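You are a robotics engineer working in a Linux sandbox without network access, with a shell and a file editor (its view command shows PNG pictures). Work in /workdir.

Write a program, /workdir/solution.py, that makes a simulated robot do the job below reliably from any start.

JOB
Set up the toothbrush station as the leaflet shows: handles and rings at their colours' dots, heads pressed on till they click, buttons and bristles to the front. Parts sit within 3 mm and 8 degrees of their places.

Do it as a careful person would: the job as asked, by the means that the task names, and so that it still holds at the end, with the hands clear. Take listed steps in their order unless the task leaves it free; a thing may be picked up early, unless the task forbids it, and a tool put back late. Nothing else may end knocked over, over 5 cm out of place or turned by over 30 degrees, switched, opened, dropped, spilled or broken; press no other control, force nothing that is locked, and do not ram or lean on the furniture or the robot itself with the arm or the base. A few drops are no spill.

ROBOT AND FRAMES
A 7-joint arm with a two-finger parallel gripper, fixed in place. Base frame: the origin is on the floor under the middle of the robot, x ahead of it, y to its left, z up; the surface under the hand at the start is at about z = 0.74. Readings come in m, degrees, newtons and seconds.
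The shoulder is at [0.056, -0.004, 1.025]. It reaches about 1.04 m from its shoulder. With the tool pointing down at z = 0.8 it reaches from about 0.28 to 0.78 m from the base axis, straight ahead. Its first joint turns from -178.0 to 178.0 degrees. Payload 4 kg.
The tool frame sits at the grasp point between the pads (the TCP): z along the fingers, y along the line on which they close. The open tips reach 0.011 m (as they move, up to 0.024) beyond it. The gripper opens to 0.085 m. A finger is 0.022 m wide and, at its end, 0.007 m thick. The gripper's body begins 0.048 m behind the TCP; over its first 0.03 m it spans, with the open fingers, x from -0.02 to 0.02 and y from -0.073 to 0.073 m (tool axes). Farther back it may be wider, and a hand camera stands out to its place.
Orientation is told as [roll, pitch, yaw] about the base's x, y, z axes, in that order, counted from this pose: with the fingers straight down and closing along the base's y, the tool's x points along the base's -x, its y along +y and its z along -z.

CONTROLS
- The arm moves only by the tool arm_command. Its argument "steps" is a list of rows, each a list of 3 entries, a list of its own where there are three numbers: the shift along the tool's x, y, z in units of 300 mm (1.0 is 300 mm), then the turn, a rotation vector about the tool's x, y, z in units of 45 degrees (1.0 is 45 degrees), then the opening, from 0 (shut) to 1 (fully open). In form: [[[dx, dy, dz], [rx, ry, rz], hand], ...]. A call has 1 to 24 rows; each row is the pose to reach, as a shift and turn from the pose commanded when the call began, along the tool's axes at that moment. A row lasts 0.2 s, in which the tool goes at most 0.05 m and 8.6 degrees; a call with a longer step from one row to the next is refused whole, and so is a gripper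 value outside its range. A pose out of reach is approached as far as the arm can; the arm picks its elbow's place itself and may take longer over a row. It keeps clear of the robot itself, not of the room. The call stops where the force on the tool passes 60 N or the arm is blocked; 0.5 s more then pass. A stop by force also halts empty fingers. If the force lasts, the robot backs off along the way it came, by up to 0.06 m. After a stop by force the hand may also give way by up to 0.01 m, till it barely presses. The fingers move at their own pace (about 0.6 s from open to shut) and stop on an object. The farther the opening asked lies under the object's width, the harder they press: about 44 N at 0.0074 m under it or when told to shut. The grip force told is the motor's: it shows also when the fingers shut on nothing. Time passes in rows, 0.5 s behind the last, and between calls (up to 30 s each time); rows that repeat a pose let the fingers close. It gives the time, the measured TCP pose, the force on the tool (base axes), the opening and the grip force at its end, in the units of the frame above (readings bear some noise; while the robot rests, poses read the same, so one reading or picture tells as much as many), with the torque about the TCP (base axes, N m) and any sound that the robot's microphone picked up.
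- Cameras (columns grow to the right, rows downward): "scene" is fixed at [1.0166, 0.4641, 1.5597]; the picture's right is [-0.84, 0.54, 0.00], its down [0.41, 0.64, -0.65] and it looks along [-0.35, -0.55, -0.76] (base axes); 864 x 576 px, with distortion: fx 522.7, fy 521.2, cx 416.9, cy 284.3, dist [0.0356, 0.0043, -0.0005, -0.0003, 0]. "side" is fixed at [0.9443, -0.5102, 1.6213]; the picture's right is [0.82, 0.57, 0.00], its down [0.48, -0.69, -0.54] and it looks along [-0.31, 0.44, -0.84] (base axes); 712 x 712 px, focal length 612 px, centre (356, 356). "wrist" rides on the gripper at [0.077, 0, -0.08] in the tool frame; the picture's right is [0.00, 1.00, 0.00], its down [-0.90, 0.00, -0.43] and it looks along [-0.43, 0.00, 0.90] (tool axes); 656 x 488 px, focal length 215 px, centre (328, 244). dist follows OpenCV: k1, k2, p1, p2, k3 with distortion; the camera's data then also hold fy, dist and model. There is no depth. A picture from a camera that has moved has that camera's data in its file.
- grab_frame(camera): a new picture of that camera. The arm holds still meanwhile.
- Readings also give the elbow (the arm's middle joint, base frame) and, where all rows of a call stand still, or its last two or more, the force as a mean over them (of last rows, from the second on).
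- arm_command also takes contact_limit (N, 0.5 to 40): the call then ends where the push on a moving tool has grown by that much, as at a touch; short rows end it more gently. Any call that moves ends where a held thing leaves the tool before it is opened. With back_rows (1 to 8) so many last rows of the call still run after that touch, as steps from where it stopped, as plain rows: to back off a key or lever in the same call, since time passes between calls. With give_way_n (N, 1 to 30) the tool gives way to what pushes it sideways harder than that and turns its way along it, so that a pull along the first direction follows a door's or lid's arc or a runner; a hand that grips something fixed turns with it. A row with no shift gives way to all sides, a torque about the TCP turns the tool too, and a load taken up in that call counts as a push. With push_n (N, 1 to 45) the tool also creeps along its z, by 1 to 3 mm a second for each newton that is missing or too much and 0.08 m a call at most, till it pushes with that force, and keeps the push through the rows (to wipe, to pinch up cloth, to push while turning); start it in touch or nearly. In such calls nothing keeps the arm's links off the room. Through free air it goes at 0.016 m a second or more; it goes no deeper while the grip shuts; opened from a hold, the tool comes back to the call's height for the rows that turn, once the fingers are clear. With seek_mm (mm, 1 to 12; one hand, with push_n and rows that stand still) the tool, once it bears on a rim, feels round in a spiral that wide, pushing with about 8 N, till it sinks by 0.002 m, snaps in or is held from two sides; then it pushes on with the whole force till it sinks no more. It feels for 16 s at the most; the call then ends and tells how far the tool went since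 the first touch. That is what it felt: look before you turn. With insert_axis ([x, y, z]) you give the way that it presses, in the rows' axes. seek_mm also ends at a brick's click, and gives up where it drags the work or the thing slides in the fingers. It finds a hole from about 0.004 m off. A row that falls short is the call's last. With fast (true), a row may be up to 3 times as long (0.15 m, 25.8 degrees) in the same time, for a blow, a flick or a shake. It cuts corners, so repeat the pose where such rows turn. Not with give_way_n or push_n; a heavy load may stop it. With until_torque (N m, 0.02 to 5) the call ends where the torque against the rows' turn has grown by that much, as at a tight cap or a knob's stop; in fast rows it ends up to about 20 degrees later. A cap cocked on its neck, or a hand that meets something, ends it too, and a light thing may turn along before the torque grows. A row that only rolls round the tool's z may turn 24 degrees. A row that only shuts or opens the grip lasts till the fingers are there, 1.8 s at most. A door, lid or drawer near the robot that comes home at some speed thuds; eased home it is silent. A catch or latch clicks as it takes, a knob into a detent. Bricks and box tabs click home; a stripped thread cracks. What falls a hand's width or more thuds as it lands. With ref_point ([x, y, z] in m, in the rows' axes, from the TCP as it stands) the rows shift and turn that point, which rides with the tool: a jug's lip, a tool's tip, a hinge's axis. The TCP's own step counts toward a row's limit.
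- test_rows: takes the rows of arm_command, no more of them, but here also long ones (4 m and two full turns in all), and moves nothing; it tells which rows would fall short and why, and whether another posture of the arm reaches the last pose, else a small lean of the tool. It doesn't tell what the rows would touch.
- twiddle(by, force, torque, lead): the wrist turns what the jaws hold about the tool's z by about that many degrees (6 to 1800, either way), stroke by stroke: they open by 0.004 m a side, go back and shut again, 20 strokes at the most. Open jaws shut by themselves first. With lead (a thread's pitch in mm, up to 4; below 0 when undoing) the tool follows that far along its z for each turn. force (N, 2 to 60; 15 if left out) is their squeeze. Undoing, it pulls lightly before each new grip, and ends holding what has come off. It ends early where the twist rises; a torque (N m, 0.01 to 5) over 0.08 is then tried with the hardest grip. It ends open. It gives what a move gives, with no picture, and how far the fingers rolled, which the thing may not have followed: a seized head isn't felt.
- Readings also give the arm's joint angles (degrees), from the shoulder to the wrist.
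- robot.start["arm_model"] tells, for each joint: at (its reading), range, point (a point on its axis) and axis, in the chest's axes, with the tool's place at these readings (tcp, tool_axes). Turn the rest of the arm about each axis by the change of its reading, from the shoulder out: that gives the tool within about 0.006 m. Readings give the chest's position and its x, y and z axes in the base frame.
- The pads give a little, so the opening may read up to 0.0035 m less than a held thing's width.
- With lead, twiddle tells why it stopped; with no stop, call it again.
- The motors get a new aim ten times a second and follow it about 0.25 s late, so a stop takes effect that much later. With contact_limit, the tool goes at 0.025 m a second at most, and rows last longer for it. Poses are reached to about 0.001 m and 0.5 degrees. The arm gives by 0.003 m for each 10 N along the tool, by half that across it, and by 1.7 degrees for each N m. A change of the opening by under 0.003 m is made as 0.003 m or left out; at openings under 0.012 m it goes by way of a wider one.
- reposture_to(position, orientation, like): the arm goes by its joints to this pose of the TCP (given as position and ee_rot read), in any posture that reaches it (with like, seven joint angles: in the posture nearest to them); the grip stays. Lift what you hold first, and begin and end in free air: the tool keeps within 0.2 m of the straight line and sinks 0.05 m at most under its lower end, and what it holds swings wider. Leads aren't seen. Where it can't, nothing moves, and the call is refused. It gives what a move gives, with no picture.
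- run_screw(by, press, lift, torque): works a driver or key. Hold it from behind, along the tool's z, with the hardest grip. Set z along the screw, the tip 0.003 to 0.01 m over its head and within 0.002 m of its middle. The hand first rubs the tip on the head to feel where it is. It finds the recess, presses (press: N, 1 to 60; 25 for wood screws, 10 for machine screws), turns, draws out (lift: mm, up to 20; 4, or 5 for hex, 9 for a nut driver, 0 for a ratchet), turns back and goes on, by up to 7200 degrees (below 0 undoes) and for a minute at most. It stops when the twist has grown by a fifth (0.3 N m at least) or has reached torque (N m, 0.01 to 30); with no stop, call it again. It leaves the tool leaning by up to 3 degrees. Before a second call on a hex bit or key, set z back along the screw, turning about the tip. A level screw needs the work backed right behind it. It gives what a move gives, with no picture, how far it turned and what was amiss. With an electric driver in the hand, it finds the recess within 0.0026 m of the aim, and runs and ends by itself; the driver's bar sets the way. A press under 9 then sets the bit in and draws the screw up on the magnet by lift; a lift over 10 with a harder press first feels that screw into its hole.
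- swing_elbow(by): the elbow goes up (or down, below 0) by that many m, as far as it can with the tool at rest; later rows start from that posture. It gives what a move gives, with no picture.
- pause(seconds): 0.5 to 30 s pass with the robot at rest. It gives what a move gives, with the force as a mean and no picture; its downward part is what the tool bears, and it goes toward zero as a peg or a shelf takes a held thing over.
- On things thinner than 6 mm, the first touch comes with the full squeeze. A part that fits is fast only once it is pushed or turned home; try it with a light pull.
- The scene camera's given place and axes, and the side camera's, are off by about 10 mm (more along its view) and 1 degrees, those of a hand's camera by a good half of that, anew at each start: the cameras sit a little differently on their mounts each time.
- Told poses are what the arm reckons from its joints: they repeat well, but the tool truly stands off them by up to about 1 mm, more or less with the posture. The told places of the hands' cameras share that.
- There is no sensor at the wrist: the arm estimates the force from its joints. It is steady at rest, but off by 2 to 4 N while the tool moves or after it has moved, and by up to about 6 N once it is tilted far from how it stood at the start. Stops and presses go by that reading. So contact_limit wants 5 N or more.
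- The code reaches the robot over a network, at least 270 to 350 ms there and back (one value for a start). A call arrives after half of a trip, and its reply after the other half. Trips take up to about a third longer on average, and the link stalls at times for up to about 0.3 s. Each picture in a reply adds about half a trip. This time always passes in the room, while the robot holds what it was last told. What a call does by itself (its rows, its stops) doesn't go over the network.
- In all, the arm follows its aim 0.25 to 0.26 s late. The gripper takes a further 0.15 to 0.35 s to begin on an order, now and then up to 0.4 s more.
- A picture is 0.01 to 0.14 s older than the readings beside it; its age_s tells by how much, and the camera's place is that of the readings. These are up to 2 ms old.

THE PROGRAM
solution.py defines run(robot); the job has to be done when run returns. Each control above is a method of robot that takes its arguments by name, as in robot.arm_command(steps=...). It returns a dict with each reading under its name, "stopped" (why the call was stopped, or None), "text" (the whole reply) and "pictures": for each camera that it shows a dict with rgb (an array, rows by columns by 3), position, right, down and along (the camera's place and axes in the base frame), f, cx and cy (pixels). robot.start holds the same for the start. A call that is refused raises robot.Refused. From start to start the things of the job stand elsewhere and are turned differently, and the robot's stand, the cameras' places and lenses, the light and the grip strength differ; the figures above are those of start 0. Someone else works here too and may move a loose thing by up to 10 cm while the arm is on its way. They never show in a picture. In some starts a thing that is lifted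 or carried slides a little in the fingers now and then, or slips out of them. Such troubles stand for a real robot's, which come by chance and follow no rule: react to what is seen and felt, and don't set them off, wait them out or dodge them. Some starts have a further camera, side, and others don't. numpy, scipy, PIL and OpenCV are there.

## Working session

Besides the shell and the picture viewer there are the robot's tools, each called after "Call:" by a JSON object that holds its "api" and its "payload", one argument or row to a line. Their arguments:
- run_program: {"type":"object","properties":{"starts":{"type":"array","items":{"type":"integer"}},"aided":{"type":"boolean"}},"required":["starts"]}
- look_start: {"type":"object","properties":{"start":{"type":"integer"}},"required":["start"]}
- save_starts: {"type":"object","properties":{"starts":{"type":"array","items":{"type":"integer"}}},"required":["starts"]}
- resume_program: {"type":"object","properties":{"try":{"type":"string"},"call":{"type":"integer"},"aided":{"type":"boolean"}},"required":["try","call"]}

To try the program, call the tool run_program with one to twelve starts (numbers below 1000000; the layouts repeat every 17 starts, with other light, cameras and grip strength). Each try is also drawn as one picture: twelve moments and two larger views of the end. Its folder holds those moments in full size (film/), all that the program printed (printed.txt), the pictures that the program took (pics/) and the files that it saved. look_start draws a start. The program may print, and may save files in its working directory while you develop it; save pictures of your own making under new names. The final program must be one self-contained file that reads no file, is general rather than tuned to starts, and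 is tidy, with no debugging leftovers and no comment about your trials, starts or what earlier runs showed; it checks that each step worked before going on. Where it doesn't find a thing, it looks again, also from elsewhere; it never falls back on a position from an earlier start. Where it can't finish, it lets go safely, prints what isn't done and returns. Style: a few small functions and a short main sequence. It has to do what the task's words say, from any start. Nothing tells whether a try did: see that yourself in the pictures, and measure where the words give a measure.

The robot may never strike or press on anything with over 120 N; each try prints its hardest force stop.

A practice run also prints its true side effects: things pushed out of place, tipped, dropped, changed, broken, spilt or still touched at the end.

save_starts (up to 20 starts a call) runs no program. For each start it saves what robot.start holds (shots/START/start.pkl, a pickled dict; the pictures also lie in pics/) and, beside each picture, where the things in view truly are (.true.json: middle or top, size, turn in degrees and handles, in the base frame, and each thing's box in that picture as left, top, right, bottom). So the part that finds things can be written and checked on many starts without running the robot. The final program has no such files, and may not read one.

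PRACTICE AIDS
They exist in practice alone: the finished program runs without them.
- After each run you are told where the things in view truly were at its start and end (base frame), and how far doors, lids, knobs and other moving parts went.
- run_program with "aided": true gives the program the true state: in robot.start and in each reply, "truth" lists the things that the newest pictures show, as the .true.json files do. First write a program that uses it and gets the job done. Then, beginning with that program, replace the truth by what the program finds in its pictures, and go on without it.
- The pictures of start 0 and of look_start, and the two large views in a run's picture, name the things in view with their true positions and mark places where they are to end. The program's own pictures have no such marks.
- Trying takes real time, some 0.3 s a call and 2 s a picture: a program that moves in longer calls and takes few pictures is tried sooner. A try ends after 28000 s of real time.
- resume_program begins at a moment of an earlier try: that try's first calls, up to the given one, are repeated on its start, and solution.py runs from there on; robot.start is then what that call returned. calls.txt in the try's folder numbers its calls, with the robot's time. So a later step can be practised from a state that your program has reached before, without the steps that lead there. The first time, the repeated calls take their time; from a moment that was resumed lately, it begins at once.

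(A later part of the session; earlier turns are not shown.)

Call:
{"api": "run_program", "payload": {
  "starts": [8,10,11,13,14,15,16]
}}

```text
start 8: the program ran to its end; ended at 984 s after 623 calls; force stops 0; side effects: none; picture: runs/012_start8/film.png
truly, at the start (base frame, m): drip cup middle [0.645, -0.396, 0.766], turned 12.0 degrees; teal brush handle middle [0.56, -0.283, 0.829], turned 90.0 degrees; teal marker ring middle [0.696, 0.204, 0.752], turned -24.0 degrees; drip cup middle [0.61, -0.338, 0.766], turned 90.0 degrees; pink brush handle middle [0.56, -0.411, 0.829], turned 90.0 degrees; pink marker ring middle [0.715, 0.348, 0.752], turned 90.0 degrees; drip cup middle [0.726, -0.34, 0.766], turned -99.0 degrees; blue brush handle middle [0.56, -0.219, 0.829], turned 90.0 degrees; blue marker ring middle [0.717, 0.156, 0.752], turned 90.0 degrees; drip cup middle [0.725, -0.213, 0.766], turned 30.0 degrees; yellow brush handle middle [0.56, -0.347, 0.829], turned 90.0 degrees; yellow marker ring middle [0.701, 0.28, 0.752], turned -169.0 degrees; mint toothpaste tube middle [0.583, 0.354, 0.811], turned -11.0 degrees; sand timer middle [0.532, 0.326, 0.79], turned -12.0 degrees; brush head middle [0.639, 0.155, 0.784], turned 90.0 degrees; brush head middle [0.639, 0.219, 0.784], turned 90.0 degrees
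truly, at the end (base frame, m): drip cup middle [0.592, -0.058, 0.764], turned 0.0 degrees; teal brush handle middle [0.593, -0.115, 0.831], turned 90.0 degrees; teal marker ring middle [0.592, -0.115, 0.889], turned -53.0 degrees; drip cup middle [0.593, 0.055, 0.764], turned 99.0 degrees; pink brush handle middle [0.591, -0.058, 0.831], turned 90.0 degrees; pink marker ring middle [0.591, -0.058, 0.889], turned 53.0 degrees; drip cup middle [0.592, -0.002, 0.764], turned -28.0 degrees; blue brush handle middle [0.591, -0.002, 0.831], turned 91.0 degrees; blue marker ring middle [0.591, -0.002, 0.889], turned 80.0 degrees; drip cup middle [0.593, -0.114, 0.764], turned 39.0 degrees; yellow brush handle middle [0.592, 0.055, 0.831], turned 91.0 degrees; yellow marker ring middle [0.593, 0.055, 0.889], turned -178.0 degrees; mint toothpaste tube middle [0.654, -0.085, 0.809], turned -90.0 degrees; sand timer middle [0.654, 0.026, 0.788], turned -42.0 degrees; brush head middle [0.595, -0.115, 0.93], turned 90.0 degrees; brush head middle [0.595, 0.055, 0.93], turned 90.0 degrees
head: it is not found
head: it is not found

start 10: the program ran to its end; ended at 938 s after 551 calls; force stops 0; side effects: none; picture: runs/012_start10/film.png
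truly, at the start (base frame, m): drip cup middle [0.671, -0.206, 0.766], turned 150.0 degrees; teal brush handle middle [0.56, -0.283, 0.829], turned 90.0 degrees; teal marker ring middle [0.709, 0.234, 0.752], turned 89.0 degrees; drip cup middle [0.733, -0.338, 0.766], turned -96.0 degrees; pink brush handle middle [0.56, -0.411, 0.829], turned 90.0 degrees; pink marker ring middle [0.712, 0.362, 0.752], turned 89.0 degrees; drip cup middle [0.621, -0.362, 0.766], turned 117.0 degrees; blue brush handle middle [0.56, -0.219, 0.829], turned 90.0 degrees; blue marker ring middle [0.708, 0.17, 0.752], turned 89.0 degrees; drip cup middle [0.614, -0.294, 0.766], turned -114.0 degrees; yellow brush handle middle [0.56, -0.347, 0.829], turned 90.0 degrees; yellow marker ring middle [0.71, 0.298, 0.752], turned 89.0 degrees; mint toothpaste tube middle [0.573, 0.247, 0.811], turned -65.0 degrees; sand timer middle [0.565, 0.351, 0.79], turned -78.0 degrees; brush head middle [0.63, 0.172, 0.784], turned 89.0 degrees; brush head middle [0.632, 0.236, 0.784], turned 89.0 degrees
truly, at the end (base frame, m): drip cup middle [0.593, -0.114, 0.764], turned 161.0 degrees; teal brush handle middle [0.593, -0.114, 0.831], turned 90.0 degrees; teal marker ring middle [0.593, -0.114, 0.889], turned 60.0 degrees; drip cup middle [0.593, 0.053, 0.764], turned -26.0 degrees; pink brush handle middle [0.593, -0.058, 0.831], turned 89.0 degrees; pink marker ring middle [0.593, -0.058, 0.889], turned 51.0 degrees; drip cup middle [0.594, -0.058, 0.764], turned 36.0 degrees; blue brush handle middle [0.591, -0.002, 0.831], turned 90.0 degrees; blue marker ring middle [0.591, -0.002, 0.889], turned 76.0 degrees; drip cup middle [0.592, -0.002, 0.764], turned 177.0 degrees; yellow brush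 handle middle [0.593, 0.054, 0.831], turned 91.0 degrees; yellow marker ring middle [0.592, 0.054, 0.889], turned 81.0 degrees; mint toothpaste tube middle [0.654, -0.085, 0.809], turned 90.0 degrees; sand timer middle [0.655, 0.027, 0.788], turned -108.0 degrees; brush head middle [0.596, -0.114, 0.93], turned 89.0 degrees; brush head middle [0.595, -0.058, 0.93], turned 89.0 degrees

start 11: the program ran to its end; ended at 945 s after 576 calls; force stops 0; side effects: none; picture: runs/012_start11/film.png
truly, at the start (base frame, m): drip cup middle [0.596, -0.259, 0.766], turned -95.0 degrees; teal brush handle middle [0.547, -0.322, 0.829], turned 90.0 degrees; teal marker ring middle [0.657, 0.179, 0.752], turned 165.0 degrees; drip cup middle [0.671, -0.387, 0.766], turned 90.0 degrees; pink brush handle middle [0.546, -0.45, 0.829], turned 90.0 degrees; pink marker ring middle [0.661, 0.289, 0.752], turned 89.0 degrees; drip cup middle [0.604, -0.422, 0.766], turned 6.0 degrees; blue brush handle middle [0.547, -0.258, 0.829], turned 90.0 degrees; blue marker ring middle [0.659, 0.097, 0.752], turned 89.0 degrees; drip cup middle [0.619, -0.369, 0.766], turned 170.0 degrees; yellow brush handle middle [0.546, -0.386, 0.829], turned 90.0 degrees; yellow marker ring middle [0.661, 0.225, 0.752], turned 89.0 degrees; mint toothpaste tube middle [0.521, 0.167, 0.811], turned 84.0 degrees; sand timer middle [0.524, 0.22, 0.79], turned 139.0 degrees; brush head middle [0.582, 0.097, 0.784], turned 89.0 degrees; brush head middle [0.582, 0.161, 0.784], turned 89.0 degrees
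truly, at the end (base frame, m): drip cup middle [0.542, -0.052, 0.764], turned -104.0 degrees; teal brush handle middle [0.541, -0.165, 0.831], turned 90.0 degrees; teal marker ring middle [0.541, -0.165, 0.889], turned 120.0 degrees; drip cup middle [0.543, -0.107, 0.764], turned 80.0 degrees; pink brush handle middle [0.542, -0.107, 0.831], turned 89.0 degrees; pink marker ring middle [0.542, -0.107, 0.889], turned 51.0 degrees; drip cup middle [0.542, 0.004, 0.764], turned 56.0 degrees; blue brush handle middle [0.541, -0.052, 0.831], turned 94.0 degrees; blue marker ring middle [0.541, -0.052, 0.889], turned 66.0 degrees; drip cup middle [0.542, -0.165, 0.764], turned 111.0 degrees; yellow brush handle middle [0.541, 0.004, 0.831], turned 91.0 degrees; yellow marker ring middle [0.542, 0.003, 0.889], turned 72.0 degrees; mint toothpaste tube middle [0.604, -0.136, 0.809], turned -90.0 degrees; sand timer middle [0.604, -0.024, 0.788], turned 79.0 degrees; brush head middle [0.544, -0.165, 0.93], turned 90.0 degrees; brush head middle [0.545, -0.107, 0.93], turned 89.0 degrees
teal ring: things are not where they were seen

start 13: the program ran to its end; ended at 884 s after 546 calls; force stops 0; side effects: none; picture: runs/012_start13/film.png
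truly, at the start (base frame, m): drip cup middle [0.688, -0.443, 0.766], turned -95.0 degrees; teal brush handle middle [0.529, -0.325, 0.829], turned 88.0 degrees; teal marker ring middle [0.662, 0.182, 0.752], turned 90.0 degrees; drip cup middle [0.577, -0.334, 0.766], turned 84.0 degrees; pink brush handle middle [0.524, -0.453, 0.829], turned 88.0 degrees; pink marker ring middle [0.645, 0.307, 0.752], turned 102.0 degrees; drip cup middle [0.586, -0.393, 0.766], turned -40.0 degrees; blue brush handle middle [0.531, -0.261, 0.829], turned 88.0 degrees; blue marker ring middle [0.647, 0.136, 0.752], turned -123.0 degrees; drip cup middle [0.685, -0.289, 0.766], turned -19.0 degrees; yellow brush handle middle [0.526, -0.389, 0.829], turned 88.0 degrees; yellow marker ring middle [0.662, 0.246, 0.752], turned 90.0 degrees; mint toothpaste tube middle [0.502, 0.165, 0.811], turned 90.0 degrees; sand timer middle [0.506, 0.107, 0.79], turned 88.0 degrees; brush head middle [0.584, 0.118, 0.784], turned 90.0 degrees; brush head middle [0.584, 0.182, 0.784], turned 90.0 degrees
truly, at the end (base frame, m): drip cup middle [0.542, 0.004, 0.764], turned -17.0 degrees; teal brush handle middle [0.543, -0.163, 0.831], turned 90.0 degrees; teal marker ring middle [0.543, -0.163, 0.889], turned 51.0 degrees; drip cup middle [0.542, -0.052, 0.764], turned -156.0 degrees; pink brush handle middle [0.541, -0.108, 0.831], turned 89.0 degrees; pink marker ring middle [0.542, -0.107, 0.889], turned 62.0 degrees; drip cup middle [0.544, -0.164, 0.764], turned -20.0 degrees; blue brush handle middle [0.541, -0.051, 0.831], turned 90.0 degrees; blue marker ring middle [0.542, -0.051, 0.889], turned -114.0 degrees; drip cup middle [0.542, -0.108, 0.764], turned -39.0 degrees;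 yellow brush handle middle [0.541, 0.004, 0.831], turned 91.0 degrees; yellow marker ring middle [0.541, 0.003, 0.889], turned 71.0 degrees; mint toothpaste tube middle [0.605, -0.135, 0.809], turned -91.0 degrees; sand timer middle [0.605, -0.023, 0.788], turned 28.0 degrees; brush head middle [0.545, -0.163, 0.93], turned 90.0 degrees; brush head middle [0.544, -0.108, 0.93], turned 90.0 degrees

start 14: the program ran to its end; ended at 866 s after 531 calls; force stops 0; side effects: none; picture: runs/012_start14/film.png
truly, at the start (base frame, m): drip cup middle [0.622, -0.306, 0.766], turned -1.0 degrees; teal brush handle middle [0.56, -0.233, 0.829], turned 90.0 degrees; teal marker ring middle [0.705, 0.273, 0.752], turned 90.0 degrees; drip cup middle [0.731, -0.355, 0.766], turned 9.0 degrees; pink brush handle middle [0.56, -0.361, 0.829], turned 90.0 degrees; pink marker ring middle [0.721, 0.413, 0.752], turned 162.0 degrees; drip cup middle [0.622, -0.167, 0.766], turned 93.0 degrees; blue brush handle middle [0.56, -0.169, 0.829], turned 90.0 degrees; blue marker ring middle [0.705, 0.209, 0.752], turned 90.0 degrees; drip cup middle [0.727, -0.195, 0.766], turned -12.0 degrees; yellow brush handle middle [0.56, -0.297, 0.829], turned 90.0 degrees; yellow marker ring middle [0.705, 0.337, 0.752], turned 90.0 degrees; mint toothpaste tube middle [0.562, 0.292, 0.811], turned 120.0 degrees; sand timer middle [0.545, 0.355, 0.79], turned 90.0 degrees; brush head middle [0.627, 0.209, 0.784], turned 90.0 degrees; brush head middle [0.627, 0.273, 0.784], turned 90.0 degrees
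truly, at the end (base frame, m): drip cup middle [0.594, 0.048, 0.764], turned 10.0 degrees; teal brush handle middle [0.592, -0.064, 0.831], turned 90.0 degrees; teal marker ring middle [0.591, -0.064, 0.889], turned 62.0 degrees; drip cup middle [0.592, 0.104, 0.764], turned 81.0 degrees; pink brush handle middle [0.591, -0.008, 0.831], turned 90.0 degrees; pink marker ring middle [0.591, -0.008, 0.889], turned 134.0 degrees; drip cup middle [0.592, -0.064, 0.764], turned 123.0 degrees; blue brush handle middle [0.593, 0.048, 0.831], turned 90.0 degrees; blue marker ring middle [0.593, 0.048, 0.889], turned 81.0 degrees; drip cup middle [0.592, -0.008, 0.764], turned -31.0 degrees; yellow brush handle middle [0.592, 0.104, 0.831], turned 90.0 degrees; yellow marker ring middle [0.592, 0.104, 0.889], turned 71.0 degrees; mint toothpaste tube middle [0.654, -0.036, 0.809], turned 89.0 degrees; sand timer middle [0.655, 0.077, 0.788], turned 50.0 degrees; brush head middle [0.594, -0.064, 0.93], turned 89.0 degrees; brush head middle [0.594, -0.008, 0.93], turned 90.0 degrees

start 15: the program ran to its end; ended at 869 s after 536 calls; force stops 0; side effects: none; picture: runs/012_start15/film.png
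truly, at the start (base frame, m): drip cup middle [0.729, -0.448, 0.766], turned 28.0 degrees; teal brush handle middle [0.585, -0.32, 0.829], turned 81.0 degrees; teal marker ring middle [0.718, 0.174, 0.752], turned 92.0 degrees; drip cup middle [0.704, -0.359, 0.766], turned 24.0 degrees; pink brush handle middle [0.564, -0.446, 0.829], turned 81.0 degrees; pink marker ring middle [0.713, 0.302, 0.752], turned 92.0 degrees; drip cup middle [0.632, -0.361, 0.766], turned -88.0 degrees; blue brush handle middle [0.595, -0.257, 0.829], turned 81.0 degrees; blue marker ring middle [0.703, 0.13, 0.752], turned -159.0 degrees; drip cup middle [0.719, -0.277, 0.766], turned 81.0 degrees; yellow brush handle middle [0.575, -0.383, 0.829], turned 81.0 degrees; yellow marker ring middle [0.716, 0.238, 0.752], turned 92.0 degrees; mint toothpaste tube middle [0.588, 0.107, 0.811], turned 27.0 degrees; sand timer middle [0.576, 0.22, 0.79], turned 160.0 degrees; brush head middle [0.643, 0.108, 0.784], turned 92.0 degrees; brush head middle [0.64, 0.171, 0.784], turned 92.0 degrees
truly, at the end (base frame, m): drip cup middle [0.592, -0.052, 0.764], turned 18.0 degrees; teal brush handle middle [0.592, -0.163, 0.831], turned 90.0 degrees; teal marker ring middle [0.591, -0.162, 0.889], turned 61.0 degrees; drip cup middle [0.592, -0.108, 0.764], turned 13.0 degrees; pink brush handle middle [0.592, -0.108, 0.831], turned 90.0 degrees; pink marker ring middle [0.591, -0.108, 0.889], turned 62.0 degrees; drip cup middle [0.592, 0.004, 0.764], turned -38.0 degrees; blue brush handle middle [0.592, -0.051, 0.831], turned 91.0 degrees; blue marker ring middle [0.592, -0.052, 0.889], turned -149.0 degrees; drip cup middle [0.592, -0.163, 0.764], turned 82.0 degrees; yellow brush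 handle middle [0.591, 0.004, 0.831], turned 90.0 degrees; yellow marker ring middle [0.591, 0.004, 0.889], turned 72.0 degrees; mint toothpaste tube middle [0.654, -0.135, 0.809], turned -91.0 degrees; sand timer middle [0.655, -0.024, 0.788], turned 140.0 degrees; brush head middle [0.594, -0.163, 0.93], turned 90.0 degrees; brush head middle [0.594, -0.108, 0.93], turned 90.0 degrees

start 16: the program ran to its end; ended at 875 s after 535 calls; force stops 0; side effects: none; picture: runs/012_start16/film.png
truly, at the start (base frame, m): drip cup middle [0.685, -0.361, 0.766], turned 90.0 degrees; teal brush handle middle [0.56, -0.233, 0.829], turned 90.0 degrees; teal marker ring middle [0.71, 0.26, 0.752], turned 90.0 degrees; drip cup middle [0.627, -0.366, 0.766], turned 78.0 degrees; pink brush handle middle [0.56, -0.361, 0.829], turned 90.0 degrees; pink marker ring middle [0.711, 0.388, 0.752], turned 90.0 degrees; drip cup middle [0.625, -0.156, 0.766], turned -18.0 degrees; blue brush handle middle [0.56, -0.169, 0.829], turned 90.0 degrees; blue marker ring middle [0.71, 0.196, 0.752], turned 90.0 degrees; drip cup middle [0.732, -0.303, 0.766], turned 24.0 degrees; yellow brush handle middle [0.56, -0.297, 0.829], turned 90.0 degrees; yellow marker ring middle [0.717, 0.311, 0.752], turned 23.0 degrees; mint toothpaste tube middle [0.529, 0.322, 0.811], turned 173.0 degrees; sand timer middle [0.583, 0.354, 0.79], turned 9.0 degrees; brush head middle [0.632, 0.196, 0.784], turned 90.0 degrees; brush head middle [0.632, 0.26, 0.784], turned 90.0 degrees
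truly, at the end (base frame, m): drip cup middle [0.593, 0.047, 0.764], turned 160.0 degrees; teal brush handle middle [0.594, -0.064, 0.831], turned 90.0 degrees; teal marker ring middle [0.594, -0.064, 0.889], turned 60.0 degrees; drip cup middle [0.594, -0.009, 0.764], turned 78.0 degrees; pink brush handle middle [0.594, -0.009, 0.831], turned 90.0 degrees; pink marker ring middle [0.594, -0.009, 0.889], turned 61.0 degrees; drip cup middle [0.594, -0.064, 0.764], turned -8.0 degrees; blue brush handle middle [0.592, 0.048, 0.831], turned 91.0 degrees; blue marker ring middle [0.593, 0.048, 0.889], turned 81.0 degrees; drip cup middle [0.593, 0.104, 0.764], turned 85.0 degrees; yellow brush handle middle [0.593, 0.105, 0.831], turned 90.0 degrees; yellow marker ring middle [0.593, 0.105, 0.889], turned 62.0 degrees; mint toothpaste tube middle [0.654, -0.036, 0.809], turned 89.0 degrees; sand timer middle [0.654, 0.076, 0.788], turned -21.0 degrees; brush head middle [0.596, -0.064, 0.93], turned 90.0 degrees; brush head middle [0.596, -0.009, 0.93], turned 89.0 degrees
```

```bash
cd /workdir
python3 dev/rep.py 012 | cut -c1-170; grep -A8 'survey' runs/012_start8/log.txt | grep -v 'cup\|handle' | grep 'survey\|   head\|   tube\|   timer' | cut -c1-80
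```

```text
== 012_start8 18 checks; press 20:965.9s 20:965.5s 20:965.9s 20:966.6s
   c470 p80 TROUBLE head it is not found
   c500 p91 TROUBLE head it is not found
   c599 p113 tube held [2.4, -4.0, -0.7] [-2.0, -0.8, 0.0] 0.81
   p113 tube seat [-0.2 0.3] 0.54
   tube pushes 0,0:3.0 0,0:3.0 0,0:2.0
== 012_start10 18 checks; press 20:964.2s 20:965.4s 20:964.3s 20:966.2s
== 012_start11 18 checks; press 20:964.7s 20:965.1s 20:964.7s 20:965.3s
   p53 take teal ring [-0.4 -0.5 0.0 0.0 0.0 0.0] 0.24
   c271 p53 TROUBLE teal ring things are not where they were seen
   c451 p89 head held [-0.9, 4.9, -0.7] [4.0, 0.0, -0.1] 0.74
   head pushes 0,0:17.8 0,0:17.9 0,0:3.2
   c568 p105 tube held [2.8, -4.6, -0.2] [-2.2, -1.4, 0.1] 0.86
== 012_start13 18 checks; press 20:965.3s 20:966.0s 20:965.1s 20:965.4s
== 012_start14 18 checks; press 20:966.4s 20:966.5s 20:965.6s 20:967.3s
   p85 take timer [0.9 0.0 0.0 0.0 0.0 0.0] 0.66
== 012_start15 18 checks; press 20:965.7s 20:964.2s 20:965.8s 20:965.6s
   c229 p47 blue handle held [0.5, -0.3, 0.2] [0.1, -0.4, 3.7] 0.84
== 012_start16 18 checks; press 20:951.5s 20:952.0s 20:952.6s 20:953.5s
   c527 p91 tube held [2.0, -1.1, -0.3] [-0.4, -0.7, 0.0] 0.88
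c52 p20 survey 
c500 p91 survey 
   timer [531.7 325.5 747.8   0.    0.    0. ] 
   tube [583.6 353.5 747.8   0.    0.   78.7]
c528 p102 survey 
   head [636.6 218.8 747.8   0.    0.  359. ] 
   timer [532.  325.4 747.8   0.    0.    0. ] 
   tube [583.8 353.4 747.8   0.    0.   78.8]
```

```bash
cd /workdir && wc -l src/*.py && cat dev/build.sh dev/hook.py
```

```text
  112 src/a_geometry.py
  131 src/b_parts.py
  147 src/c_hand.py
  194 src/d_view.py
   56 src/e_base.py
   99 src/f_find.py
   92 src/g_plan.py
   82 src/h_bench.py
  179 src/i_steps.py
   22 src/z_main.py
 1114 total
#!/bin/bash
# usage: build.sh final | build.sh [main file]
cd /workdir
if [ "$1" = final ]; then cat src/[a-z]_*.py | grep -v '^\s*note(' > solution.py
elif [ -n "$1" ]; then cat src/[a-y]_*.py $1 dev/hook.py > solution.py
else cat src/[a-z]_*.py dev/hook.py > solution.py; fi
python3 -m py_compile solution.py && wc -l solution.py


# ---- dev logging proxy
import pickle as _pickle, traceback as _tb
_run = run
_state = {'calls': 0, 'pics': 0, 'time': 0}
def note(*things):
    def show(t):
        if isinstance(t, (np.ndarray, list)) and len(t) and not isinstance(t[0], str): return str(np.round(t, 1).tolist()).replace(',', '')
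        return f'{t:.2f}' if isinstance(t, (float, np.floating)) else str(t)
    with open('log.txt', 'a') as f: f.write(f"c{_state['calls']} p{_state['pics']} " + ' '.join(map(show, things)) + '\n')
np.set_printoptions(suppress=True, linewidth=200)
class _Proxy:
    def __init__(s, robot):
        s._r = robot; s.start = robot.start; s.Refused = robot.Refused; s.log = []; s._keep('start', {}, robot.start)
    def _keep(s, name, kw, rep):
        rep = dict(rep)
        if rep.get('pictures'):
            rep['pictures'] = {c: {k: v for k, v in p.items() if k != 'rgb'} for c, p in rep['pictures'].items()}
            if name != 'start': _state['pics'] += 1
        _state['calls'] = len(s.log)
        if rep.get('heard') and 'push_n' not in kw: note('    HEARD', rep['heard'])
        if rep.get('stopped') and 'contact_limit' not in kw and 'push_n' not in kw: note('    STOPPED', rep['stopped'])
        s.log.append((name, kw, rep))
    def __getattr__(s, name):
        def call(**kw):
            rep = getattr(s._r, name)(**kw); s._keep(name, kw, rep); return rep
        return call
def run(robot):
    p = _Proxy(robot)
    try: _run(p)
    except Exception:
        note(_tb.format_exc()); print(_tb.format_exc().splitlines()[-1][:200])
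        p.grab_frame(camera='wrist'); p.grab_frame(camera='scene')
    finally: _pickle.dump(p.log, open('log.pkl', 'wb'))
```

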